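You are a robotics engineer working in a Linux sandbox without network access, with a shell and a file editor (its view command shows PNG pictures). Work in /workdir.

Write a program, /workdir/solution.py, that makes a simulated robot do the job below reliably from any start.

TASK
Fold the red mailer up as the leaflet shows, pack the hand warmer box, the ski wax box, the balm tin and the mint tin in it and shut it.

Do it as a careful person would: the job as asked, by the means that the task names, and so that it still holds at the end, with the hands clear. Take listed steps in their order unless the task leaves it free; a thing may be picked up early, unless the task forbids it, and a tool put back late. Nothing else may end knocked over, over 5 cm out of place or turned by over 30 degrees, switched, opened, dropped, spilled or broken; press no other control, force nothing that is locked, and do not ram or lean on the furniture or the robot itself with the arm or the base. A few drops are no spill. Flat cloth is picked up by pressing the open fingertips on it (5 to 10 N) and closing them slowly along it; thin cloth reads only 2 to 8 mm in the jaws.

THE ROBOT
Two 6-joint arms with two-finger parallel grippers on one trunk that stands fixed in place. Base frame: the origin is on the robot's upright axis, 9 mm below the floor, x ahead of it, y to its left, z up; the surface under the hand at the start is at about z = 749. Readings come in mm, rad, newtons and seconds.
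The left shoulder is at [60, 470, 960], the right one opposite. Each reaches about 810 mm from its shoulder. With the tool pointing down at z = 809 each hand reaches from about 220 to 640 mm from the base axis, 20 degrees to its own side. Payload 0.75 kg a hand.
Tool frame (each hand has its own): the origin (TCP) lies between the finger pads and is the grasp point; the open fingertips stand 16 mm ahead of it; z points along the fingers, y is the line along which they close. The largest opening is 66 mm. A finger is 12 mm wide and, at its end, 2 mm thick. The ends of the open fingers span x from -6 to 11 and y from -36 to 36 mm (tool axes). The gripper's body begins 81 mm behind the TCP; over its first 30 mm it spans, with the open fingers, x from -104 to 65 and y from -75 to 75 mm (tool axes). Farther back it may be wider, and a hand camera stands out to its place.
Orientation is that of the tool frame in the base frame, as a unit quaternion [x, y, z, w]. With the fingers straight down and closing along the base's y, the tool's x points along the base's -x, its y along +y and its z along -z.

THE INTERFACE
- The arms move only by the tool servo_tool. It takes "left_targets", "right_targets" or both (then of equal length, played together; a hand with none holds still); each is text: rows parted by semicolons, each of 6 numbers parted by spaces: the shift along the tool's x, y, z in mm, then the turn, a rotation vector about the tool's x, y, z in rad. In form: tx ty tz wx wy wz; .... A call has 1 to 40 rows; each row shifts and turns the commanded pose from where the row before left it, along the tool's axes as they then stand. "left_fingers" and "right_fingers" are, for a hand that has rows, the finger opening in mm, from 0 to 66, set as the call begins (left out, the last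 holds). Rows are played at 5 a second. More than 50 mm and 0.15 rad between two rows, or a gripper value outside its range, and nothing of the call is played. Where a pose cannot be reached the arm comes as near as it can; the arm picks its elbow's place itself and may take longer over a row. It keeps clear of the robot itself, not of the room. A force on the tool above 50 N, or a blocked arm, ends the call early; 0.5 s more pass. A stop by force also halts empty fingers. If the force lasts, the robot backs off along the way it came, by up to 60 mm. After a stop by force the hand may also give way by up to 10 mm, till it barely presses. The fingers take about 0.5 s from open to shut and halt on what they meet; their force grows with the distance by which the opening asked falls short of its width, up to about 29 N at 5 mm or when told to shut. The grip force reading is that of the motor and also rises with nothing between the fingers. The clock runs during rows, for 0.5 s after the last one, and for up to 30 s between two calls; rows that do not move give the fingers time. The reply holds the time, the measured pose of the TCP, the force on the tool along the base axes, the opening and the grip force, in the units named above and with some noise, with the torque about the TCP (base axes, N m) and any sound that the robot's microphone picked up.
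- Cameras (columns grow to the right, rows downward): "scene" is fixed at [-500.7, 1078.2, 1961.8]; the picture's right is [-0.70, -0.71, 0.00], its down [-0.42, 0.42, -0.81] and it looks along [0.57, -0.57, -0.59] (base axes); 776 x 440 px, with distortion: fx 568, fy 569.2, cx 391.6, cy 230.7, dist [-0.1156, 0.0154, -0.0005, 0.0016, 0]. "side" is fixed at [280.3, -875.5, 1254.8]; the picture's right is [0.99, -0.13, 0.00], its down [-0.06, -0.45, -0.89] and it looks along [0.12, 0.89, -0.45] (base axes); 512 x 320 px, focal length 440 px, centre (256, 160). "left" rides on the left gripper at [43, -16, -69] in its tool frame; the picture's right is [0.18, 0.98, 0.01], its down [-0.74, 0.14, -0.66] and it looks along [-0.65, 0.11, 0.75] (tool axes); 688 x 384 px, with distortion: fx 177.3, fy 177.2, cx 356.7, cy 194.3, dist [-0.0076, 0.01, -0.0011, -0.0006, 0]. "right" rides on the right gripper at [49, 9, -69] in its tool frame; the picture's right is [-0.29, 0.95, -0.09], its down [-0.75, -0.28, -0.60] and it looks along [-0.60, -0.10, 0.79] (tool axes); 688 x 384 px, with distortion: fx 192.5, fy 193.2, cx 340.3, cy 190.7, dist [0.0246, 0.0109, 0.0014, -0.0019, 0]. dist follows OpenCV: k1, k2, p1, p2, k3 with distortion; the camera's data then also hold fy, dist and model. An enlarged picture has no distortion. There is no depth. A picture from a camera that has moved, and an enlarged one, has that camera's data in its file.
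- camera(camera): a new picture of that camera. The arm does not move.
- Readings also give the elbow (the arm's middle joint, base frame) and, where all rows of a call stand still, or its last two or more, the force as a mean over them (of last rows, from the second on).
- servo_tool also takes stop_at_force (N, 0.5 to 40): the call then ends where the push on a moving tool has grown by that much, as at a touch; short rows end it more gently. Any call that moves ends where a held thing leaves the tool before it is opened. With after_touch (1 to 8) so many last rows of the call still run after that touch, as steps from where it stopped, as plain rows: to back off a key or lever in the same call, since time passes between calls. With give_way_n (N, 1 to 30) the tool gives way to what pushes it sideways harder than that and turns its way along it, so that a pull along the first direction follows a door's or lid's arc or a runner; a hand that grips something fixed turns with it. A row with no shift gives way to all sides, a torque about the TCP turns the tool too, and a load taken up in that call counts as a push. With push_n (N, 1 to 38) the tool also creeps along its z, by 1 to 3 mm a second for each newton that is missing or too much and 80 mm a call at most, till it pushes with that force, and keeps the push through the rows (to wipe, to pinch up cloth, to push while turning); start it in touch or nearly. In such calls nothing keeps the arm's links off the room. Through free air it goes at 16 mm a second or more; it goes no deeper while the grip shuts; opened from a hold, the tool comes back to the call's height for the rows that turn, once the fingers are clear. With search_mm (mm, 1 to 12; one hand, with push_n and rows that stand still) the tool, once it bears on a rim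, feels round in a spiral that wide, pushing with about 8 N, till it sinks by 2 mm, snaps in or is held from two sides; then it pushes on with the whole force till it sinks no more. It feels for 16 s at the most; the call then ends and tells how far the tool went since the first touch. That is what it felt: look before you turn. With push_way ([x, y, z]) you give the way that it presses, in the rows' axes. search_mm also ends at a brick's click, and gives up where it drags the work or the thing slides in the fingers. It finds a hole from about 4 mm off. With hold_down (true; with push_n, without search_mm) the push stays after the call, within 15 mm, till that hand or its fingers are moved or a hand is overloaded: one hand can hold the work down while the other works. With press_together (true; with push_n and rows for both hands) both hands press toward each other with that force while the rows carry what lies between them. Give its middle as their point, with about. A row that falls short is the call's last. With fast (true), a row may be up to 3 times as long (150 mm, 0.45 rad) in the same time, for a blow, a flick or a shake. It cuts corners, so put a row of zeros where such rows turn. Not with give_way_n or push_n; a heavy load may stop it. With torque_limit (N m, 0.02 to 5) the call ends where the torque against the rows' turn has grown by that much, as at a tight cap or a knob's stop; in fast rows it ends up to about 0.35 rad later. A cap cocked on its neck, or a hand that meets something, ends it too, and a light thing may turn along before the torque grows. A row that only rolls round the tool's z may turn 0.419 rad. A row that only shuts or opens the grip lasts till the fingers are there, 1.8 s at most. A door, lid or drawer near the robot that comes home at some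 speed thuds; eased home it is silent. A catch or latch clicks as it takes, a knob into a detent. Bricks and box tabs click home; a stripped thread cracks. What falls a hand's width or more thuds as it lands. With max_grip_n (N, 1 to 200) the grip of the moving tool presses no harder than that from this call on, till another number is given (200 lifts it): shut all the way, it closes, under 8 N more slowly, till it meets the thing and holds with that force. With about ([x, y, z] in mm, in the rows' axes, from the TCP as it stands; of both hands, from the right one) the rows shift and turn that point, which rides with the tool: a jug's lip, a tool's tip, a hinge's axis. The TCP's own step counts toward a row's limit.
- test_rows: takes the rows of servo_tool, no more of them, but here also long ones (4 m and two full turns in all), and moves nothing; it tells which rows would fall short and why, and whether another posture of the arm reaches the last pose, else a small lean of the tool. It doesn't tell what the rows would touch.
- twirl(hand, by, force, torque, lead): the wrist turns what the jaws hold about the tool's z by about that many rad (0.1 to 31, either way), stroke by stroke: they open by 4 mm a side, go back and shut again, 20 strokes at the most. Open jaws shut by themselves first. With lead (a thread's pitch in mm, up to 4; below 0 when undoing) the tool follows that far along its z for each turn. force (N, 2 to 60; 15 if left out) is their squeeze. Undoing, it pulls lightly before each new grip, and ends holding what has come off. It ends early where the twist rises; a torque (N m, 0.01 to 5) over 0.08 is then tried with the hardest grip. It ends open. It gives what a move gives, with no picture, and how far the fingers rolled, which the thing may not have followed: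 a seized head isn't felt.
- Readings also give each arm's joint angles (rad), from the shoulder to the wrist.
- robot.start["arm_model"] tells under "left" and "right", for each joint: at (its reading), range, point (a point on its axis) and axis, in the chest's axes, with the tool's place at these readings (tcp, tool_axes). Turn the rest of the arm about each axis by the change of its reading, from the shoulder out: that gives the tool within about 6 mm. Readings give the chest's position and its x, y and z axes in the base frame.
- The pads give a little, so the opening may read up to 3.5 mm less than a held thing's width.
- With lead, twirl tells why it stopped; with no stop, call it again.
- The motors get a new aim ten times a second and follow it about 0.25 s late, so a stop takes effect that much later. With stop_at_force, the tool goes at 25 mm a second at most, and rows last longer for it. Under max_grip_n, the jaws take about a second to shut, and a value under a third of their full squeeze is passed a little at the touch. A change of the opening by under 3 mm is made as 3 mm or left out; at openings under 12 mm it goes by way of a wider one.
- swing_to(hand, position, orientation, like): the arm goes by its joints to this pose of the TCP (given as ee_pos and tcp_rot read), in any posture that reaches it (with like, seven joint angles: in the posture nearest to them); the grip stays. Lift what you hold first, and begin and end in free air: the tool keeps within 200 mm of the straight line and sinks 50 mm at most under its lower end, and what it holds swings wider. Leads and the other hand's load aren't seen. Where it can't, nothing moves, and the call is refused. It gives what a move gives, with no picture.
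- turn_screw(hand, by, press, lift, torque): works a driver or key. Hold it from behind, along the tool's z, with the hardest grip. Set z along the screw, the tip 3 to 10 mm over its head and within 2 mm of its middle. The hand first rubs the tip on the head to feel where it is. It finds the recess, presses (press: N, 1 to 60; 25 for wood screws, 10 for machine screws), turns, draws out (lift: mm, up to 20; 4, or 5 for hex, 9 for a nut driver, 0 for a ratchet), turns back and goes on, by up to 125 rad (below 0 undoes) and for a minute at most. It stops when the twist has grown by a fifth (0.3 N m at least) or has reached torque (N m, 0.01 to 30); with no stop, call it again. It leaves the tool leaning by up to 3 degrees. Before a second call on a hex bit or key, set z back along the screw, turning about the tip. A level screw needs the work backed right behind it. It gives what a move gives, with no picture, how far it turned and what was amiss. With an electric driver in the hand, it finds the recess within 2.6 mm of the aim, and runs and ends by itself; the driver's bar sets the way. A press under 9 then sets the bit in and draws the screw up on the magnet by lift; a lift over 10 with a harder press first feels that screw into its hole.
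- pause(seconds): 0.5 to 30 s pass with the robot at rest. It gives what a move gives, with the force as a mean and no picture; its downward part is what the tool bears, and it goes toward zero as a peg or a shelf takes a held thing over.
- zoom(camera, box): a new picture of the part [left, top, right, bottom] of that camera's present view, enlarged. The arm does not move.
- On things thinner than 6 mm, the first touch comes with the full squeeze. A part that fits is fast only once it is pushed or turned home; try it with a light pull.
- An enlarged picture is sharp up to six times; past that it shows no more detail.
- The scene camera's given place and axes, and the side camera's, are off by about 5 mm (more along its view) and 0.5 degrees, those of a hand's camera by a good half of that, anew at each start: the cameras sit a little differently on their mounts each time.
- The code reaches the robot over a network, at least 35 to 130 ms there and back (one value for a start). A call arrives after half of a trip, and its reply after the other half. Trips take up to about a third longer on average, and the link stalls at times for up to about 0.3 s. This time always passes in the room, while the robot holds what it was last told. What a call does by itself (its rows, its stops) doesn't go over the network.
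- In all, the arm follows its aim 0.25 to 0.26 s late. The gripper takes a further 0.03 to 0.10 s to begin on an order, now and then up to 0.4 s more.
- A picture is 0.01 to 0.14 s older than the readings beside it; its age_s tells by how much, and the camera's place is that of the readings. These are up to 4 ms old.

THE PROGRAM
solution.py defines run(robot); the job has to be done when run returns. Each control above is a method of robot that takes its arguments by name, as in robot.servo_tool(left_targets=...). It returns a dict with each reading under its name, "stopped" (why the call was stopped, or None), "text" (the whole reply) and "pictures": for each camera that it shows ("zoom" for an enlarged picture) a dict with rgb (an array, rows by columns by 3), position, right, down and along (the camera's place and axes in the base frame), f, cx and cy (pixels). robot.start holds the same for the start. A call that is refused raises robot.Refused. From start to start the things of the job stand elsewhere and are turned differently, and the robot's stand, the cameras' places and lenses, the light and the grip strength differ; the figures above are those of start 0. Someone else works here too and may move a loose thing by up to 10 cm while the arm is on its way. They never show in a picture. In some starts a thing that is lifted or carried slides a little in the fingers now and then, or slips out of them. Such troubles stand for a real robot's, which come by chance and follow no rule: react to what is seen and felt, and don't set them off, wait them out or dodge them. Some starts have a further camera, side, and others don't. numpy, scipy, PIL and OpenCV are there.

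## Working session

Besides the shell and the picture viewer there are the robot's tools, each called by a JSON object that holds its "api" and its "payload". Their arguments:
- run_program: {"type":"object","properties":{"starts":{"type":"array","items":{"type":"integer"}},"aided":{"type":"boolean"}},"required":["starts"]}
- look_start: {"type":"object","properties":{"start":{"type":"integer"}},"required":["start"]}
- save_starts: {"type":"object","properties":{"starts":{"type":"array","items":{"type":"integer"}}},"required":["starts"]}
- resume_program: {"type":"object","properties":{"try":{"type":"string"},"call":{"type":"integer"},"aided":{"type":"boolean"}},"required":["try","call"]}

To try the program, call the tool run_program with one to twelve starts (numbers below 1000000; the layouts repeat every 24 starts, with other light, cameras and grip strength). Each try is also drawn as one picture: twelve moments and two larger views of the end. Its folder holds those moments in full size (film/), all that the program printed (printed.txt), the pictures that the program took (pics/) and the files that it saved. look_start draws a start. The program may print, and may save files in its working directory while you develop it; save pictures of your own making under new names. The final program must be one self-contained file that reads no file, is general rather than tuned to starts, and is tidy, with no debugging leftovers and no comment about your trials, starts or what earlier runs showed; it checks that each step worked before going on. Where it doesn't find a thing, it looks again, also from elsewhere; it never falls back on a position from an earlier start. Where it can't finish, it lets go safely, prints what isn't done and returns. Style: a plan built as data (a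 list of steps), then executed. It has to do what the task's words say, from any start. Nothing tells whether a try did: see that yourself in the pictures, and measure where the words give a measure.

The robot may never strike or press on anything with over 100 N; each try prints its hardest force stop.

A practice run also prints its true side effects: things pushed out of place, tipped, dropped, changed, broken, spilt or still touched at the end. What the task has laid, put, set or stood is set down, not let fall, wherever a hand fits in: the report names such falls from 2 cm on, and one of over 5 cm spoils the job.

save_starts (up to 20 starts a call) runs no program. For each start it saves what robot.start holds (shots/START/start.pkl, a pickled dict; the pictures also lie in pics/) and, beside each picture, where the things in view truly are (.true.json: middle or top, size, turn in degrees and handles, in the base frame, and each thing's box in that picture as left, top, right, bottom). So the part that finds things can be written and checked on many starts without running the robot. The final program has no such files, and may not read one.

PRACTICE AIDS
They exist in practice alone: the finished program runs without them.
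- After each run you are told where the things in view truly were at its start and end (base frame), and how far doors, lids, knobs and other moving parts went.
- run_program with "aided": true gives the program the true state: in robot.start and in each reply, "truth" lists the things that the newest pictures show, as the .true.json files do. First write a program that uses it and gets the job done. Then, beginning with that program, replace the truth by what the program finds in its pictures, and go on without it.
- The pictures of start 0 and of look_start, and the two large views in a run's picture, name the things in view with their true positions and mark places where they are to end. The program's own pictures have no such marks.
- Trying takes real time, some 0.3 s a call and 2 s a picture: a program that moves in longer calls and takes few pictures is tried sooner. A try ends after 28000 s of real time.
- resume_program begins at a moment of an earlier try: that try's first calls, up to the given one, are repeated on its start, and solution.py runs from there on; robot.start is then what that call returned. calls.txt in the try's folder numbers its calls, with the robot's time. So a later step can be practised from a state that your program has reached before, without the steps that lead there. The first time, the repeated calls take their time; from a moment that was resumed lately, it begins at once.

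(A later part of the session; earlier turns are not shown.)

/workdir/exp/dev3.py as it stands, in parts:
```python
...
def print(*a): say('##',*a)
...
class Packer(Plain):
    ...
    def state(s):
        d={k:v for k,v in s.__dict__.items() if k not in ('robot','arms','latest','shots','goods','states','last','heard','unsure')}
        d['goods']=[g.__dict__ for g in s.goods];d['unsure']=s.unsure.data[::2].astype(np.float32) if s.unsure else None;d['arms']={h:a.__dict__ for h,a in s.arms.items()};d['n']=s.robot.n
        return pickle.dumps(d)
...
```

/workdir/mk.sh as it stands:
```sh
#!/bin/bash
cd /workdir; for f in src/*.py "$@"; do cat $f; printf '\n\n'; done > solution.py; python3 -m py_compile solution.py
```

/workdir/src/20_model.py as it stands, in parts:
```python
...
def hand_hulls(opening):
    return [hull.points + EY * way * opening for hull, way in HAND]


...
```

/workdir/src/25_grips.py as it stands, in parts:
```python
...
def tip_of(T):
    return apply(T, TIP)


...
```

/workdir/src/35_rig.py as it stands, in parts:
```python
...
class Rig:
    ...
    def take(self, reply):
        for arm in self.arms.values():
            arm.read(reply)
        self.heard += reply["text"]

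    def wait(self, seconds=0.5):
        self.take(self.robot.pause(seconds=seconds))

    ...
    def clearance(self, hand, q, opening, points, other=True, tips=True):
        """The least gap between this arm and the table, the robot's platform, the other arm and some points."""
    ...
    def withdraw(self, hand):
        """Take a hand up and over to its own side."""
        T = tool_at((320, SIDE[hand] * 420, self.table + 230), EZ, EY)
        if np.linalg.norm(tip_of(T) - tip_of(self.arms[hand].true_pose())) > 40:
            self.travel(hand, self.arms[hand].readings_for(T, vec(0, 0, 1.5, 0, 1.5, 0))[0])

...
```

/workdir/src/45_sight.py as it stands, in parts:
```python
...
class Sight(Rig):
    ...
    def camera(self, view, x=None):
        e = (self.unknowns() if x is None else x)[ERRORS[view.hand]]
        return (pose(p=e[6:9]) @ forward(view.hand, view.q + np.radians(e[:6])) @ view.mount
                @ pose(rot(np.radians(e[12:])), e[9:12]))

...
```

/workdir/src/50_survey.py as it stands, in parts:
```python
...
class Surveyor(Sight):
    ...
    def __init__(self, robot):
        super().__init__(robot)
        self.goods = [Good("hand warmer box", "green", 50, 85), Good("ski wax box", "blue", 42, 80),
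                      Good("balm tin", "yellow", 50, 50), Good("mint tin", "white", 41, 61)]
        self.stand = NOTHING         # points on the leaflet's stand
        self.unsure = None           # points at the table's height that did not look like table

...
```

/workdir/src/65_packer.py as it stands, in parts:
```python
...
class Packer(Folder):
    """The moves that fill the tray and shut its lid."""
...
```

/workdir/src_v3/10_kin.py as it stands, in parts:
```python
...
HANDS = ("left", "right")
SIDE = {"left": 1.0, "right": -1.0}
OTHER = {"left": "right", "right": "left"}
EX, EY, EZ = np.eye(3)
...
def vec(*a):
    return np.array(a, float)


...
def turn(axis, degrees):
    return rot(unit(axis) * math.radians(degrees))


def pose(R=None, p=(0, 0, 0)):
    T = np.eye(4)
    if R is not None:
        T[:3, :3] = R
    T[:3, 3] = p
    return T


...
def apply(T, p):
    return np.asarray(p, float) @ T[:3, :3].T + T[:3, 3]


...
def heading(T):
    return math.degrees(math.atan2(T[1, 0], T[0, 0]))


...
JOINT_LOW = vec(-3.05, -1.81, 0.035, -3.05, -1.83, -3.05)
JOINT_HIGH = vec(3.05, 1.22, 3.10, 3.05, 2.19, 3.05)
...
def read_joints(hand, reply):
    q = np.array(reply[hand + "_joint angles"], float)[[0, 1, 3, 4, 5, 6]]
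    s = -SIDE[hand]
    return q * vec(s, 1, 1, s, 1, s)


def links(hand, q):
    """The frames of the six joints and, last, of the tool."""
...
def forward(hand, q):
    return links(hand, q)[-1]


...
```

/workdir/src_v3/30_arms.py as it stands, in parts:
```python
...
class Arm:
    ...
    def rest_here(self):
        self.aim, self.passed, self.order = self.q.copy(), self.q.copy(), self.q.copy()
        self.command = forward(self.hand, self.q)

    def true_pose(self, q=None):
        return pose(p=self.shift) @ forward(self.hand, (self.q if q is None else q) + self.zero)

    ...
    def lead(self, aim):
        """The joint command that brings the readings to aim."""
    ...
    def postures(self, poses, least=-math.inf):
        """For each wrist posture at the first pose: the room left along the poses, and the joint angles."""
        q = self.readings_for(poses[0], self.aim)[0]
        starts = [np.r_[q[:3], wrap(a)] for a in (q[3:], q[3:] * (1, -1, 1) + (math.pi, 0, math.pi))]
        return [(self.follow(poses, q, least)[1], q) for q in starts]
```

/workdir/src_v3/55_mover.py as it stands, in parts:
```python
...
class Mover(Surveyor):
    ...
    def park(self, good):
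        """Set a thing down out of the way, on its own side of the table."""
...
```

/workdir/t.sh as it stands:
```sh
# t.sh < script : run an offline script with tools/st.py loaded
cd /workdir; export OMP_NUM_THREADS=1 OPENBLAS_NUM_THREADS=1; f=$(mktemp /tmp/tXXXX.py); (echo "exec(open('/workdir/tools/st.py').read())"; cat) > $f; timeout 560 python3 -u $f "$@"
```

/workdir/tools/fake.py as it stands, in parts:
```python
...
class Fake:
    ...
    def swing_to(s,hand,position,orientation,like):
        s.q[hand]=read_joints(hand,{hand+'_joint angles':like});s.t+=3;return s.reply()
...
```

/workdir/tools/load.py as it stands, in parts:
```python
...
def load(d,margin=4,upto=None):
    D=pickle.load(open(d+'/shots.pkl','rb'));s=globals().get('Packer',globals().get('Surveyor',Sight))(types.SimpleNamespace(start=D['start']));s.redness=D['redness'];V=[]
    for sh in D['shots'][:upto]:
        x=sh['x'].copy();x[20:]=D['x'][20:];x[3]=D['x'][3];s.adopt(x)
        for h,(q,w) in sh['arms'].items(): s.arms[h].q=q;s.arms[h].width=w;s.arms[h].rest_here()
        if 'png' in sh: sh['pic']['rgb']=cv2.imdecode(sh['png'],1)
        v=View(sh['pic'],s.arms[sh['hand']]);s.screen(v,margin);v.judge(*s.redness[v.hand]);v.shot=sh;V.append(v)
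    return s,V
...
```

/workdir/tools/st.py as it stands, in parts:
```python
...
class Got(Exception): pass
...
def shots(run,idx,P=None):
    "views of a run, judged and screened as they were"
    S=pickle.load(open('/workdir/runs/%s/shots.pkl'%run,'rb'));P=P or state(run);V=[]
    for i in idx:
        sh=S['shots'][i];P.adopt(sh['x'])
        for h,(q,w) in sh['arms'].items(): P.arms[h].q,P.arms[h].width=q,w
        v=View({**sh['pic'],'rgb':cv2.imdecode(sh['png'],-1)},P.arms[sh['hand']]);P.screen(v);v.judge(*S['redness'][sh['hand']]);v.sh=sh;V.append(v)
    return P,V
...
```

```bash
cd /workdir && for s in 5 8; do echo == $s; grep "moved\|^# pack\|^# sh\|^# fold_f" runs/068_start$s/log.txt | sed 's/\[[-0-9., ]*\] [-0-9.]* \([0-9]*\) in box/\1/; s/  */ /g' | awk '/^# pack/{p=1} p' | cut -c1-46 | sed 's/moved //; s/hand warmer box/HW/; s/ski wax box/WAX/; s/ tin//' | head -64 | paste - - - - ; done
```

```text
== 5
# pack c652 t1184 v98:3 cpu4 (400 -33 -102) d0	 HW 0 [-25.5 5.2 10.4]	# shift c672 t1213 v103:2 cpu1 (390 -2 -100) d	 WAX 0 [ 32.7 -11. 78.4]
 WAX 1 [32.2 2.2 18.4]	 WAX 0 [32.6 5.3 11.4]	# pack c697 t1261 v105:4 cpu7 (388 -1 -101) d0	 balm 0 [-68.1 -11.2 79.4]
 balm 0 [-28.8 6.6 37.4]	 balm 1 [-28.8 6.6 28.4]	# pack c718 t1300 v110:2 cpu1 (388 -1 -100) d0	## While trying to pack the mint: the left
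 mint 1 [ 61.1 -10.5 81.4]	 mint 1 [33.9 3.5 39.4]	 mint 1 [33.9 3.5 29.4]	# pack c766 t1402 v117:5 cpu11 (388 -2 -100) d
# fold_flaps c810 t1499 v123:4 cpu7 (389 -1 -1	 HW 0 [-26.4 4.9 10.4]	 WAX 0 [31.9 5. 11.4]	 balm 0 [-28.9 6.3 27.4]
 mint 0 [33.4 3.3 28.4]	# shift c847 t1582 v128:7 cpu18 (475 -25 -105)	 HW 0 [-26.7 4.2 10.4]	 WAX 0 [32. 4.6 11.4]
 balm 0 [-29.9 5.8 27.4]	 mint 0 [33. 2.9 28.4]	 HW 0 [-27.1 5. 10.4]	 WAX 0 [31.7 6.3 11.4]
 balm 0 [-29.6 7. 27.4]	 mint 0 [32.5 3.2 28.4]	 HW 0 [-26.4 5.1 10.4]	 WAX 0 [32.1 6. 11.4]
 mint 0 [33.8 3.5 28.4]	 HW 0 [-26.5 4.7 10.4]	 WAX 0 [32. 6.6 11.4]	 balm 0 [-29. 6.5 27.4]
 mint 0 [33.2 4.9 28.4]	 HW 0 [-26.4 5.1 10.4]	 WAX 0 [33. 6.6 11.4]	 balm 0 [-29.7 6.5 27.4]
 mint 0 [33.8 3.5 28.4]	 HW 0 [-35.6 4.3 10.4]	 WAX 0 [32. 5.9 11.4]	 balm 0 [-42.1 25.5 27.4]
 mint 0 [34.8 21.3 28.4]	# shut c929 t1744 v141:5 cpu11 (509 19 -143) d	 HW 0 [-35.3 4.4 10.4]	 WAX 0 [32.2 6.5 11.4]
 balm 0 [-42.7 24.5 27.4]	 mint 0 [33.8 21.5 28.4]	# shift c959 t1805 v147:5 cpu10 (426 -30 -120)	 HW 0 [-34.9 4.3 10.4]
 WAX 0 [32.4 6.4 11.4]	 balm 0 [-40.8 25.5 27.4]	 mint 0 [35.3 20.5 28.4]	# shift c992 t1872 v153:6 cpu14 (473 -51 -103)
 HW 1 [-35.5 3.9 10.4]	 WAX 1 [31.6 5.8 12.4]	 balm 1 [-42.3 24.4 27.4]	 mint 1 [33.8 15. 29.4]
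 HW 0 [-36. 3.4 10.4]	 WAX 0 [31.4 6. 11.4]	 balm 0 [-42.4 24.7 27.4]	 mint 0 [33.3 13.4 28.4]
== 8
# pack c734 t1392 v114:7 cpu20 (400 -25 -94) d	 WAX 0 [380.8 102.8 9.4]	 WAX 0 [379.3 137.8 9.4]	 WAX 1 [ 72.2 -14. 79.4]
 WAX 1 [33.9 2.4 22.4]	 WAX 1 [32.8 3.3 13.4]	 HW 0 [-25.4 5.2 12.4]	# pack c819 t1556 v135:5 cpu9 (400 -22 -94) d0
 balm 1 [-26.4 4.2 80.4]	 balm 0 [-26.4 5.2 40.4]	 balm 0 [-26.5 6.2 31.4]	# pack c859 t1633 v141:7 cpu18 (397 -22 -94) d
 mint 1 [37. 0.6 63.4]	 mint 1 [36. 1.5 36.4]	 mint 0 [37. 0.6 30.4]	# pack c890 t1691 v149:5 cpu9 (397 -21 -94) d-
# fold_flaps c941 t1804 v155:6 cpu15 (402 -20 	 balm 0 [-25.4 3.8 31.4]	 mint 0 [37.1 0.2 30.4]	 HW 0 [-25.6 4.3 12.4]
 WAX 0 [33.1 3.5 12.4]	 balm 0 [-26.8 5.1 31.4]	 mint 0 [36.7 1.3 30.4]	# shift c977 t1875 v162:7 cpu18 (422 -21 -102)
```

```bash
cd /workdir && cat > solution.py <<'E'
import numpy as np, cv2
def run(robot):
    print([l for l in robot.start['text'].split('\n') if l.startswith('left')])
    for c in ('scene','left'):
        cv2.imwrite('my_%s.png'%c,np.asarray(robot.camera(camera=c)['pictures'][c]['rgb'])[...,::-1])
E
```

```text
(no output)
```

{"api": "resume_program", "payload": {"try": "068_start0", "call": 140, "aided": true}}

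```text
start 0: the program ran to its end; ended at 234 s after 2 calls; force stops 1, the hardest at 57 N; side effects: none; picture: runs/069_start0/film.png
truly, at the start (base frame, mm): red mailer middle [394.0, -85.0, 750.0], turned -41.0 degrees; hand warmer box middle [404.0, -317.0, 758.0], turned 100.0 degrees; red mailer inside top [396.0, -82.0, 752.0], turned -41.0 degrees; ski wax box middle [573.0, -285.0, 757.0], turned 146.0 degrees; balm tin middle [561.0, 237.0, 758.0], turned -177.0 degrees; mint tin middle [317.0, 140.0, 757.0], turned 33.0 degrees; red mailer left lid wing middle [421.0, 103.0, 750.0], turned to 0.0 degrees (shut 90.0, open 0.0); red mailer left back ear middle [361.0, 48.0, 750.0], turned to 0.0 degrees (shut 90.0, open 0.0); red mailer lid middle [499.0, 35.0, 750.0], turned to -0.0 degrees (shut 90.0, open 0.0); red mailer tuck flap middle [548.0, 92.0, 750.0], turned to -0.0 degrees (shut 90.0, open 0.0); red mailer left wall top middle [277.0, 17.0, 750.0], turned to -0.0 degrees (shut 90.0, open 0.0); red mailer left outer wall middle [301.0, -5.0, 750.0], turned to -0.0 degrees (shut 90.0, open 0.0); red mailer back wall middle [447.0, -24.0, 750.0], turned to -0.0 degrees (shut 90.0, open 0.0); red mailer left inner wall middle [253.0, 37.0, 750.0], turned to -0.0 degrees (shut 90.0, open 0.0); red mailer right front ear middle [426.0, -219.0, 750.0], turned to -0.0 degrees (shut 90.0, open 0.0); red mailer front wall middle [341.0, -146.0, 750.0], turned to 0.0 degrees (shut 90.0, open 0.0)
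truly, at the end (base frame, mm): red mailer middle [394.0, -85.0, 750.0], turned -41.0 degrees; hand warmer box middle [397.0, -411.0, 758.0], turned -179.0 degrees; red mailer inside top [396.0, -82.0, 752.0], turned -41.0 degrees; ski wax box middle [516.0, -411.0, 757.0], turned 0.0 degrees; balm tin middle [561.0, 237.0, 758.0], turned -177.0 degrees; mint tin middle [317.0, 140.0, 757.0], turned 33.0 degrees; red mailer tuck flap middle [548.0, 92.0, 750.0], turned to -0.0 degrees (shut 90.0, open 0.0); leaflet middle [817.0, 327.0, 882.0], turned -83.0 degrees; red mailer left lid wing middle [421.0, 103.0, 750.0], turned to 0.0 degrees (shut 90.0, open 0.0); red mailer lid middle [499.0, 35.0, 750.0], turned to -0.0 degrees (shut 90.0, open 0.0); red mailer right front ear middle [426.0, -219.0, 750.0], turned to -0.0 degrees (shut 90.0, open 0.0); red mailer left back ear middle [361.0, 48.0, 750.0], turned to 0.0 degrees (shut 90.0, open 0.0); red mailer front wall middle [341.0, -146.0, 750.0], turned to 0.0 degrees (shut 90.0, open 0.0); red mailer right lid wing middle [576.0, -33.0, 750.0], turned to 0.0 degrees (shut 90.0, open 0.0); red mailer back wall middle [447.0, -24.0, 750.0], turned to -0.0 degrees (shut 90.0, open 0.0); red mailer right wall top middle [510.0, -187.0, 750.0], turned to -0.0 degrees (shut 90.0, open 0.0)
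truly, parts that move: red mailer left lid wing turns from 90 (shut) to 0 (open) degrees: 0 at the start, 0 to 0 on the way, 0 at the end; red mailer left back ear turns from 90 (shut) to 0 (open) degrees: 0 at the start, 0 to 0 on the way, 0 at the end; red mailer lid turns from 90 (shut) to 0 (open) degrees: -0 at the start, -0 to -0 on the way, -0 at the end; red mailer tuck flap turns from 90 (shut) to 0 (open) degrees: -0 at the start, -0 to -0 on the way, -0 at the end; red mailer left wall top turns from 90 (shut) to 0 (open) degrees: -0 at the start, -0 to -0 on the way, -0 at the end; red mailer left outer wall turns from 90 (shut) to 0 (open) degrees: -0 at the start, -0 to -0 on the way, -0 at the end; red mailer back wall turns from 90 (shut) to 0 (open) degrees: -0 at the start, -0 to -0 on the way, -0 at the end; red mailer left inner wall turns from 90 (shut) to 0 (open) degrees: -0 at the start, -0 to -0 on the way, -0 at the end
['left_ee_pos: [561.4, 330.7, 778.9]', 'left_tcp_rot: [-0.371, 0.883, -0.019, 0.288]', 'left_force: [-5.4, 3.4, 0.6]', 'left_ft_torque: [-0.04, -0.1, -0.11]', 'left_gripper_width: 66.0', 'left_grasp_force: 0.1', 'left_joint angles: [0.415, 0.646, 0.0, 1.738, -0.93, 0.485, 1.993]', 'left_elbow: [268.8, 377.9, 1163.9]']
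```

```bash
cd /workdir && ./t.sh <<'E'
np.set_printoptions(precision=2)
P=state('068_start0',152)
S=pickle.load(open('runs/068_start0/shots.pkl','rb'))['shots']
sh=[s for s in S if s['n']==139][0];q0=sh['arms']['left'][0];arm=P.arms['left']
qs=read_joints('left',{'left_joint angles':[0.415, 0.646, 0.0, 1.738, -0.93, 0.485, 1.993]})
for h in HANDS: P.arms[h].q=sh['arms'][h][0];P.arms[h].rest_here()
print(q0,qs,tip_of(arm.true_pose(q0)),tip_of(arm.true_pose(qs)),P.table)
g=P.goods[2]
def sw(h,q):
    print('swing',q,tip_of(arm.true_pose(q)),(qs-arm.aim)/(q-arm.aim))
    print([round(P.clearance(h,x,66,P.things)) for x in np.linspace(arm.aim,q,15)])
    arm.lead(q);arm.q=q
P.swing=sw
def stop(*a,**k): raise Got()
P.play=stop
print(P.clearance('left',qs,66,P.things),apply(arm.true_pose(qs),np.vstack(hand_hulls(66)))[:,2].min()-P.table)
try: P.park(g)
except Got: pass
E
```

```text
[-0.39  0.54  1.33 -0.09  1.14 -2.29] [-0.41  0.65  1.74  0.93  0.48 -1.99] [536.61 254.27 885.31] [565.27 342.98 759.96] 747.1047313255282
1.4706079195572102 1.4706079195572102
swing [-0.26  0.64  1.7   1.94 -0.59 -1.3 ] [557.94 235.93 800.23] [-0.15  1.03  1.09  0.5   0.38  0.3 ]
[137, 121, 112, 107, 106, 107, 110, 112, 112, 109, 99, 90, 80, 66, 49]
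```

```bash
cd /workdir && ./t.sh <<'E'
np.set_printoptions(precision=2)
P=state('068_start0',152);arm=P.arms['left']
qs=read_joints('left',{'left_joint angles':[0.415, 0.646, 0.0, 1.738, -0.93, 0.485, 1.993]})
w=links('left',qs+arm.zero)[4][:3,3];print(w,np.linalg.norm(w-tip_of(arm.true_pose(qs))),np.linalg.norm(w-(558,236,800)),JOINT_LOW,JOINT_HIGH,P.goods[2].pose[:3,3],heading(P.goods[2].pose))
E
grep -l "swing" -r runs/*/calls.txt | wc -l; sed -n 1,121p src/10_kin.py | sed -n 55,121p; sed -n 70,116p src/20_model.py
```

```text
[460.59 306.1  943.39] 214.3946230078749 186.98345524062708 [-3.05 -1.81  0.04 -3.05 -1.83 -3.05] [3.05 1.22 3.1  3.05 2.19 3.05] [561.75 239.25 747.1 ] -1.0
91
    return pose(T[:3, :3].T, -T[:3, :3].T @ T[:3, 3])


def apply(T, p):
    return np.asarray(p, float) @ T[:3, :3].T + T[:3, 3]


def blend(A, B, s):
    return pose(A[:3, :3] @ rot(s * rotvec(A[:3, :3].T @ B[:3, :3])), A[:3, 3] + s * (B[:3, 3] - A[:3, 3]))


def heading(T):
    return math.degrees(math.atan2(T[1, 0], T[0, 0]))


def wrap(a):
    return (a + math.pi) % (2 * math.pi) - math.pi


# ---------------------------------------------------------------- arm kinematics
# Joint angles here are those of the right arm; the left arm reads three of them with the other sign.

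UPPER_ARM, FOREARM, WRIST_TO_TCP = (59.55, 300.0), 300.0, 199.8
JOINT_LOW = vec(-3.05, -1.81, 0.035, -3.05, -1.83, -3.05)
JOINT_HIGH = vec(3.05, 1.22, 3.10, 3.05, 2.19, 3.05)


def shoulder(hand):
    return vec(60, 470 * SIDE[hand], 960)


def read_joints(hand, reply):
    q = np.array(reply[hand + "_joint angles"], float)[[0, 1, 3, 4, 5, 6]]
    s = -SIDE[hand]
    return q * vec(s, 1, 1, s, 1, s)


def links(hand, q):
    """The frames of the six joints and, last, of the tool."""
    offsets = ((0, 0, 0), (0, 0, 0), (UPPER_ARM[0], 0, UPPER_ARM[1]), (0, 0, 200), (0, 0, FOREARM - 200), (0, 0, 0))
    T, out = pose(p=shoulder(hand)), []
    for axis, angle, offset in zip((EZ, EY, EY, EZ, EY, EZ), q, offsets):
        T = T @ pose(rot(axis * angle), offset)
        out.append(T)
    return out + [T @ pose(p=(0, 0, WRIST_TO_TCP))]


def forward(hand, q):
    return links(hand, q)[-1]


def joints_for(hand, T, near=None):
    """Joint angles for a tool pose (elbow up; wrist bent down, or as near) and the reach to spare in mm."""
    w = T[:3, 3] - WRIST_TO_TCP * T[:3, 2] - shoulder(hand)
    a, b, d = math.hypot(*UPPER_ARM), FOREARM, np.linalg.norm(w)
    spare, d = a + b - d, min(max(d, 30.0), a + b - 1e-3)
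    slope = math.atan2(math.hypot(w[0], w[1]), w[2])
    upper = slope - math.acos((a * a + d * d - b * b) / (2 * a * d))
    fore = slope + math.acos((b * b + d * d - a * a) / (2 * b * d))
    q0, q1 = math.atan2(w[1], w[0]), upper - math.atan2(*UPPER_ARM)
    M = (rot(EZ * q0) @ rot(EY * fore)).T @ T[:3, :3]
    q = vec(q0, q1, fore - q1, math.atan2(M[1, 2], M[0, 2]), math.acos(np.clip(M[2, 2], -1, 1)),
            math.atan2(M[2, 1], -M[2, 0]))
    if near is not None:
        flipped = q * vec(1, 1, 1, 1, -1, 1) + vec(0, 0, 0, math.pi, 0, math.pi)
        q = min((near + wrap(a - near) for a in (q, flipped)), key=lambda a: np.abs(a - near).sum())
    return q, spare
# The convex pieces of a shut gripper in the tool frame, each with the way that it moves as the jaws open.
HAND = [(ConvexHull(corners), way) for corners, way in (
    (finger_hull(1), 0.5), (finger_hull(-1), -0.5),
    (np.vstack([block((-19, 19), (-75, 75), (-75.5,)), block((-24, 24), (-75, 75), (-102,))]), 0),
    (block((-37, 19), (-22, 22), (-90, -175)), 0), (block((-30, 30), (-30, 30), (-175, -225)), 0),
    (np.vstack([block((19,), (-25, 25), (-84, -102)), block((48, 78), (-34, 34), (-70, -98))]), 0),
    (np.array([(x, y, z) for x, z in ((-116, -122), (-104, -100), (-37, -122), (-37, -138), (-75, -141))
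               for y in (-23, 23)], float), 0))]


def hand_hulls(opening):
    return [hull.points + EY * way * opening for hull, way in HAND]


HAND_CORNERS = np.vstack(hand_hulls(66))


def hand_gap(T, opening, points):
    """How far each point lies outside a gripper at pose T."""
    points = apply(inv(T), points)
    return np.min([((points - EY * way * opening) @ hull.equations[:, :3].T + hull.equations[:, 3]).max(1)
                   for hull, way in HAND], 0)


def spread(outline, step):
    """Points along the rim of a panel and, more thinly, over its face."""
    rim = [a + (b - a) * s for a, b in zip(outline, np.roll(outline, -1, 0))
           for s in np.arange(0, 1, 1 / math.ceil(np.linalg.norm(b - a) / step))]
    low, high = outline.min(0), outline.max(0)
    face = np.mgrid[low[0]:high[0]:2 * step, low[1]:high[1]:2 * step].reshape(2, -1).T
    points = np.vstack([rim, face[inside_by(outline, face) > 2]])
    return np.c_[points, np.full(len(points), CARD / 2)]


CARD_POINTS = {name: spread(panel[3], 5.0) for name, panel in PANELS.items()}
HAND_EDGES = [np.vstack([np.linspace(a, b, 2 + int(np.linalg.norm(a - b) / 25))
                         for a, b in hull.points[hull.simplices[:, :2]]] + [hull.points]) for hull, _ in HAND]


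def hand_points(opening):
    return np.vstack([points + EY * way * opening for points, (_, way) in zip(HAND_EDGES, HAND)])


def card(folds, *without):
    """Points all over the mailer when it is folded so, but for some panels."""
    poses = panel_poses(folds)
    return np.vstack([NOTHING] + [apply(poses[name], CARD_POINTS[name]) for name in PANELS if name not in without])
```

```bash
cd /workdir
cat > exp/sw.py <<'E'
import pickle,time
def run(robot):
    P=Packer(robot);P.table=800;L=[];rng=np.random.default_rng(int(abs(robot.start['left_ee_pos'][0])*10))
    for h in HANDS: P.table=742;P.withdraw(h)
    for h in HANDS:
        arm=P.arms[h];P.table=742;P.withdraw(OTHER[h]);Q=[]
        while len(Q)<130:
            tilt,around,roll=rng.uniform((0,0,0),(80,360,360))
            T=pose(turn(EZ,around)@turn(EY,180-tilt)@turn(EZ,roll),rng.uniform((230,-100,890),(520,400,1100))*(1,SIDE[h],1))
            room,q=arm.postures([T])[rng.integers(2)]
            last=Q[-1] if Q else arm.q
            if room>3 and min(P.clearance(h,x,66,P.things) for x in np.linspace(last,q,12))>75: Q.append(q)
        P.wait()
        t=robot.pause(seconds=0.5)['time_s']
        for q in Q:
            a=arm.order.copy();T,s=forward(h,q),-SIDE[h]
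            try:
                r=robot.swing_to(hand=h,position=T[:3,3].tolist(),orientation=Rotation.from_matrix(T[:3,:3]).as_quat().tolist(),like=np.insert(q*vec(s,1,1,s,1,s),2,0).tolist())
                P.take(r);arm.order=q.copy();arm.aim=arm.q.copy();L.append((h,a,q,r['time_s']-t,arm.q,r['stopped']));t=r['time_s']
            except robot.Refused as e: L.append((h,a,q,-1,arm.q,str(e)));t=robot.pause(seconds=0.5)['time_s']
    pickle.dump(L,open('sw.pkl','wb'))
E
./mk.sh exp/sw.py
```

```text
(no output)
```

{"api": "run_program", "payload": {"starts": [0], "aided": true}}

```text
start 0: the program ran to its end; ended at 938 s after 269 calls; force stops 0; side effects: none; picture: runs/070_start0/film.png
truly, at the start (base frame, mm): red mailer middle [394.0, -85.0, 750.0], turned -41.0 degrees; hand warmer box middle [404.0, -317.0, 758.0], turned 100.0 degrees; red mailer inside top [396.0, -82.0, 752.0], turned -41.0 degrees; ski wax box middle [573.0, -285.0, 757.0], turned 146.0 degrees; balm tin middle [561.0, 237.0, 758.0], turned -177.0 degrees; mint tin middle [317.0, 140.0, 757.0], turned 33.0 degrees; red mailer left lid wing middle [421.0, 103.0, 750.0], turned to 0.0 degrees (shut 90.0, open 0.0); red mailer left back ear middle [361.0, 48.0, 750.0], turned to 0.0 degrees (shut 90.0, open 0.0); red mailer lid middle [499.0, 35.0, 750.0], turned to -0.0 degrees (shut 90.0, open 0.0); red mailer tuck flap middle [548.0, 92.0, 750.0], turned to -0.0 degrees (shut 90.0, open 0.0); red mailer left wall top middle [277.0, 17.0, 750.0], turned to -0.0 degrees (shut 90.0, open 0.0); red mailer left outer wall middle [301.0, -5.0, 750.0], turned to -0.0 degrees (shut 90.0, open 0.0); red mailer back wall middle [447.0, -24.0, 750.0], turned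 to -0.0 degrees (shut 90.0, open 0.0); red mailer left inner wall middle [253.0, 37.0, 750.0], turned to -0.0 degrees (shut 90.0, open 0.0); red mailer right front ear middle [426.0, -219.0, 750.0], turned to -0.0 degrees (shut 90.0, open 0.0); red mailer front wall middle [341.0, -146.0, 750.0], turned to 0.0 degrees (shut 90.0, open 0.0)
truly, at the end (base frame, mm): red mailer middle [394.0, -85.0, 750.0], turned -41.0 degrees; hand warmer box middle [404.0, -317.0, 758.0], turned 100.0 degrees; red mailer inside top [396.0, -82.0, 752.0], turned -41.0 degrees; ski wax box middle [573.0, -285.0, 757.0], turned 146.0 degrees; balm tin middle [561.0, 237.0, 758.0], turned -177.0 degrees; mint tin middle [317.0, 140.0, 757.0], turned 33.0 degrees; red mailer back wall middle [447.0, -24.0, 750.0], turned to -0.0 degrees (shut 90.0, open 0.0); red mailer lid middle [499.0, 35.0, 750.0], turned to -0.0 degrees (shut 90.0, open 0.0); red mailer left back ear middle [361.0, 48.0, 750.0], turned to 0.0 degrees (shut 90.0, open 0.0); red mailer left lid wing middle [421.0, 103.0, 750.0], turned to 0.0 degrees (shut 90.0, open 0.0); red mailer left outer wall middle [301.0, -5.0, 750.0], turned to -0.0 degrees (shut 90.0, open 0.0); red mailer right back ear middle [530.0, -100.0, 750.0], turned to 0.0 degrees (shut 90.0, open 0.0); red mailer right lid wing middle [576.0, -33.0, 750.0], turned to 0.0 degrees (shut 90.0, open 0.0); red mailer front wall middle [341.0, -146.0, 750.0], turned to 0.0 degrees (shut 90.0, open 0.0); red mailer left wall top middle [277.0, 17.0, 750.0], turned to -0.0 degrees (shut 90.0, open 0.0); red mailer right outer wall middle [486.0, -166.0, 750.0], turned to -0.0 degrees (shut 90.0, open 0.0)
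truly, parts that move: red mailer left lid wing turns from 90 (shut) to 0 (open) degrees: 0 at the start, 0 to 0 on the way, 0 at the end; red mailer left back ear turns from 90 (shut) to 0 (open) degrees: 0 at the start, 0 to 0 on the way, 0 at the end; red mailer lid turns from 90 (shut) to 0 (open) degrees: -0 at the start, -0 to -0 on the way, -0 at the end; red mailer tuck flap turns from 90 (shut) to 0 (open) degrees: -0 at the start, -0 to -0 on the way, -0 at the end; red mailer left wall top turns from 90 (shut) to 0 (open) degrees: -0 at the start, -0 to -0 on the way, -0 at the end; red mailer left outer wall turns from 90 (shut) to 0 (open) degrees: -0 at the start, -0 to -0 on the way, -0 at the end; red mailer back wall turns from 90 (shut) to 0 (open) degrees: -0 at the start, -0 to -0 on the way, -0 at the end; red mailer left inner wall turns from 90 (shut) to 0 (open) degrees: -0 at the start, -0 to -0 on the way, -0 at the end
```

```bash
cd /workdir && ./t.sh <<'E'
np.set_printoptions(precision=2)
L=pickle.load(open('runs/070_start0/sw.pkl','rb'));R=[]
for h,a,q,t,r,st in L:
    p=np.array([forward(h,x)[:3,3] for x in np.linspace(a,q,40)]);u=p[-1]-p[0];s=np.clip((p-p[0])@u/(u@u),0,1)
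    dev=np.linalg.norm(p-p[0]-np.outer(s,u),axis=1).max();sink=min(p[0,2],p[-1,2])-p[:,2].min()
    R.append((t,np.abs(q-a).max(),np.linalg.norm(np.diff(p,axis=0),axis=1).sum(),dev,sink,np.abs(r-q).max(),np.linalg.norm(np.diff(p,axis=0),axis=1).max()*39))
R=np.array(R);print((R[:,0]<0).sum(),(R[R[:,0]>0,5]>0.1).sum());print(R[R[:,0]<0])
im=np.full((600,1200,3),255,np.uint8)
for t,m,l,dev,sink,e,v in R:
    c=(0,0,255) if dev>200 else (255,0,0) if sink>50 else (0,150,0)
    cv2.circle(im,(int(m*90),int(580-max(t,0)*60)),3,c,-1);cv2.circle(im,(600+int(l/2.5),int(580-max(t,0)*60)),3,c,-1)
cv2.imwrite('/tmp/m.png',im)
E
```

```text
2 0
[[ -1.     5.5  725.15 244.09   0.83   5.5  966.78]
 [ -1.     2.22 539.37 200.5    0.     2.23 722.55]]
```

View /tmp/m.png

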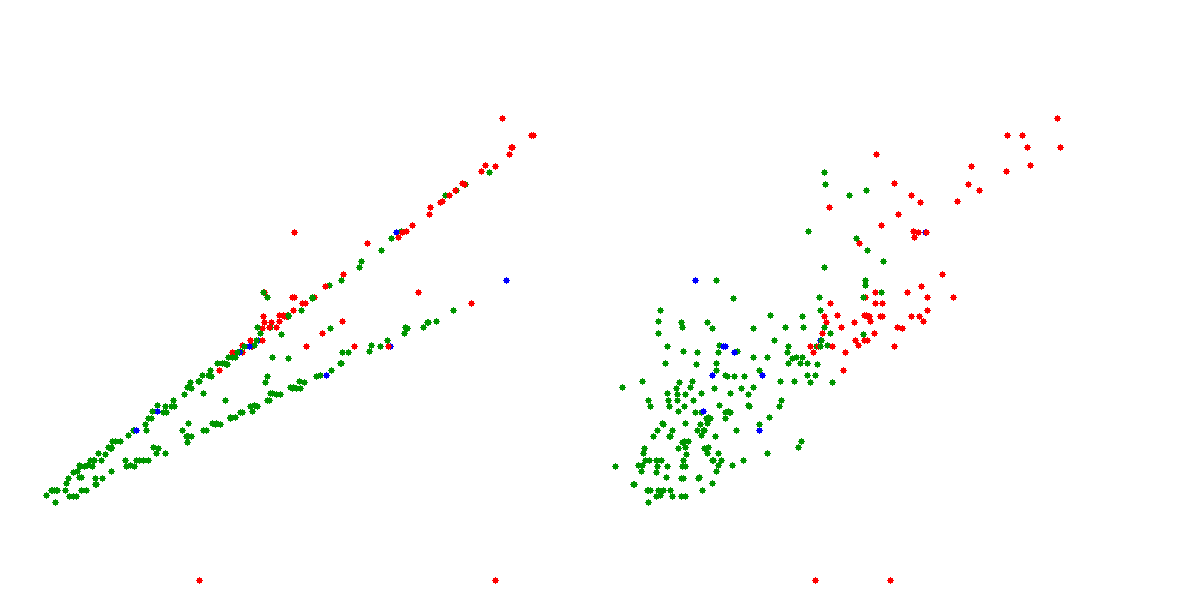

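```bash
cd /workdir && ./t.sh <<'E'
np.set_printoptions(precision=2)
from scipy.optimize import least_squares
L=[l for l in pickle.load(open('runs/070_start0/sw.pkl','rb')) if l[3]>0];R=[];D=np.array([abs(l[2]-l[1]) for l in L]);t=np.array([l[3] for l in L])
for h,a,q,_,r,st in L:
    p=np.array([forward(h,x)[:3,3] for x in np.linspace(a,q,40)]);u=p[-1]-p[0];s=np.clip((p-p[0])@u/(u@u),0,1)
    R.append((np.linalg.norm(p-p[0]-np.outer(s,u),axis=1).max(),min(p[0,2],p[-1,2])-p[:,2].min(),np.linalg.norm(np.diff(p,axis=0),axis=1).sum(),np.linalg.norm(np.diff(p,axis=0),axis=1).max()*39))
R=np.array(R);F=np.c_[D,R[:,2:]/1000]
f=lambda k:k[0]+(F*k[1:]).max(1)-t
k=least_squares(f,[.8,1.2,1.2,1.2,1.2,1.2,.75,4,3],loss='cauchy',f_scale=.05).x;print(k);r=-f(k);print(np.percentile(r,[5,50,90]))
for i in np.argsort(-r)[:16]: print('%.2f'%r[i],R[i].round(),L[i][1],L[i][2])
print((R[:,0]>200).sum(),np.sort(r[R[:,0]>200]).round(2))
E
```

```text
[0.84 1.13 1.04 1.09 1.11 1.12 0.73 2.14 2.24]
[-0.07  0.    0.07]
1.31 [ 221.   10.  816. 1008.] [ 0.43  0.17  1.9   0.03  1.71 -2.9 ] [ 0.32  0.03  1.49  2.96 -1.56 -1.53]
0.70 [194.   0. 705. 957.] [ 0.45 -0.36  2.16  0.02  1.41  0.09] [ 0.46  0.2   1.47  2.95 -1.37  1.45]
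0.69 [255.   0. 688. 861.] [-0.6  -0.2   1.8  -0.01  1.47  1.86] [-0.61  0.32  1.55 -2.95 -1.2  -0.03]
0.65 [ 392.    0. 1144. 1212.] [-0.33  0.33  1.68 -2.99 -1.69 -1.97] [-0.54 -0.13  2.05  2.59 -1.32  0.1 ]
0.55 [187.   0. 659. 956.] [ 0.46  0.2   1.47  2.95 -1.37  1.45] [ 0.28 -0.21  2.09 -0.02  1.32 -0.46]
0.47 [ 298.    0.  769. 1349.] [ 0.5  -0.26  2.34 -2.81 -1.03  1.83] [ 1.08  0.85  0.56 -0.17  2.09 -2.82]
0.30 [ 252.    0.  706. 1201.] [0.92 0.49 0.91 0.02 1.67 1.62] [ 0.38 -0.09  2.2  -2.91 -1.12  0.45]
0.24 [306.   0. 884. 991.] [ 0.32  0.03  1.49  2.96 -1.56 -1.53] [0.88 0.32 1.21 0.07 1.68 0.35]
0.22 [249.  38. 818. 940.] [-1.17 -0.31  1.87 -2.66 -1.52 -2.4 ] [-1.11  0.02  2.01  0.49  1.75 -1.89]
0.21 [228.   0. 648. 986.] [-0.26  0.03  1.88  1.84 -1.21  1.59] [-1.16  0.07  1.91 -2.24 -1.52  2.7 ]
0.20 [100.   0. 297. 441.] [-1.    0.49  1.88  2.24  0.61  1.59] [-0.81  0.38  1.41  0.25  1.51 -2.22]
0.19 [ 202.    0.  636. 1000.] [-0.71  0.62  0.89  0.09  1.48  1.59] [-1.17  0.53  0.85 -2.85 -1.15  0.51]
0.17 [200.   0. 510. 756.] [ 0.79  0.15  1.7   2.84 -1.73  1.72] [ 0.32  0.02  2.21 -0.02  0.4   0.33]
0.15 [ 76.   0. 370. 419.] [ 0.04 -0.52  2.44 -0.49  1.06  1.57] [-0.97  0.65  0.7   0.15  1.98  1.81]
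0.15 [ 37.  36. 244. 473.] [ 1.32  0.39  1.53 -0.56  1.71  1.08] [ 0.68  0.3   1.96 -1.12 -0.52 -2.79]
0.12 [ 13.   0. 106. 113.] [-0.91 -0.28  2.39  0.31  1.01 -0.56] [-0.93  0.6   1.53  0.48  1.86 -0.07]
64 [-0.09 -0.08 -0.07 -0.07 -0.07 -0.07 -0.06 -0.05 -0.05 -0.04 -0.04 -0.04 -0.04 -0.04 -0.03 -0.02 -0.02 -0.02 -0.01 -0.01 -0.01 -0.01 -0.01 -0.01 -0.   -0.    0.01  0.01  0.01  0.01  0.02  0.02  0.02
  0.02  0.02  0.02  0.03  0.03  0.03  0.03  0.03  0.04  0.04  0.04  0.05  0.05  0.06  0.06  0.07  0.08  0.08  0.09  0.09  0.1   0.11  0.19  0.21  0.22  0.24  0.3   0.47  0.65  0.69  1.31]
```

```bash
cd /workdir && sed -n 1,62p src/20_model.py; cat tools/ed.py mk.sh; cat /tmp/o.py
```

```text
# ---------------------------------------------------------------- the mailer and the hands as shapes
# Mailer frame: origin on the table under the middle of the floor panel, x along the floor, y toward the lid.

CARD, WALL = 2.8, 9.6                # thickness of the card and of a finished side wall


def mailer_panels():
    """name -> (parent, point on the crease, crease axis, outline on the flat blank)."""
    def both(half):
        return half + [(-x, y) for x, y in reversed(half)]

    ear = [(90, 54.3), (132.5, 54.3), (136.5, 58.5), (136.5, 91), (112, 105), (90, 106.5)]
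    wing = [(82, 111.5), (90, 112.5), (98, 116.5), (106, 122), (116, 132), (125, 145), (130.7, 153), (130.7, 185),
            (82, 201.5)]
    panels = {
        "floor": (None, (0, 0), EX, both([(93.3, -51.5), (93.3, 51.5)])),
        "front": ("floor", (0, -51.5), -EX, both([(90, -108.7), (90, -51.5)])),
        "back": ("floor", (0, 51.5), EX, both([(90, 51.5), (90, 109.4)])),
        "lid": ("back", (0, 109.4), EX, both([(82, 109.4), (82, 208.5)])),
        "tuck": ("lid", (0, 208.5), EX, both([(77.3, 208.5), (77.3, 237), (75.5, 246), (70.5, 253), (63, 258),
                                              (54.5, 259.7)])),
    }
    for tag, s in (("+", 1), ("-", -1)):
        for name, parent, x, outline in (
                ("outer", "floor", 93.3, [(93.3, -52.6), (151.3, -52.6), (151.3, 52.6), (93.3, 52.6)]),
                ("top", "outer" + tag, 151.3, [(151.3, -48.5), (158.1, -48.3), (158.1, 48.3), (151.3, 48.5)]),
                ("inner", "top" + tag, 158.1, [(158.1, -48.3), (213.2, -45.6), (213.2, 45.6), (158.1, 48.3)]),
                ("front ear", "front", 90, [(x, -y) for x, y in reversed(ear)]),
                ("back ear", "back", 90, ear),
                ("wing", "lid", 82, wing)):
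            panels[name + tag] = (parent, (s * x, 0), -s * EY, [(s * u, v) for u, v in outline[::s]])
    return {name: (parent, vec(*at, CARD / 2), axis, np.array(outline, float))
            for name, (parent, at, axis, outline) in panels.items()}


PANELS = mailer_panels()
CREASES = [name for name in PANELS if name != "floor"]


def panel_poses(folds):
    """For crease angles in degrees: what carries each panel from the flat blank to its place."""
    poses = {"floor": np.eye(4)}
    for name in CREASES:
        parent, at, axis, _ = PANELS[name]
        R = rot(axis * math.radians(folds.get(name, 0.0)))
        poses[name] = poses[parent] @ pose(R, at - R @ at)
    return poses


def inside_by(outline, points):
    """How far 2-D points lie inside a convex anticlockwise outline (below 0: outside)."""
    along = np.roll(outline, -1, 0) - outline
    inward = np.c_[-along[:, 1], along[:, 0]] / np.linalg.norm(along, axis=1)[:, None]
    return (points @ inward.T - (outline * inward).sum(1)).min(-1)


TIP = vec(2.5, 0, 15.5)


def block(xs, ys, zs):
    return np.stack(np.meshgrid(xs, ys, zs, indexing="ij"), -1).reshape(-1, 3).astype(float)

def sub(f,a,b,n=1):
    import glob
    f=glob.glob('/workdir/src/'+f+'*')[0] if f[0].isdigit() else '/workdir/'+f
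    s=open(f).read();assert s.count(a)>=1 and (n==0 or s.count(a)==n),(f,s.count(a),a[:60]);open(f,'w').write(s.replace(a,b))
def cut(f,a,b,new=''):
    import glob
    f=glob.glob('/workdir/src/'+f+'*')[0];s=open(f).read();i=s.index(a);j=s.index(b,i) if b else len(s);open(f,'w').write(s[:i]+new+s[j:])
#!/bin/bash
cd /workdir; for f in src/*.py "$@"; do cat $f; printf '\n\n'; done > solution.py; python3 -m py_compile solution.py
STOP_AFTER=3
```

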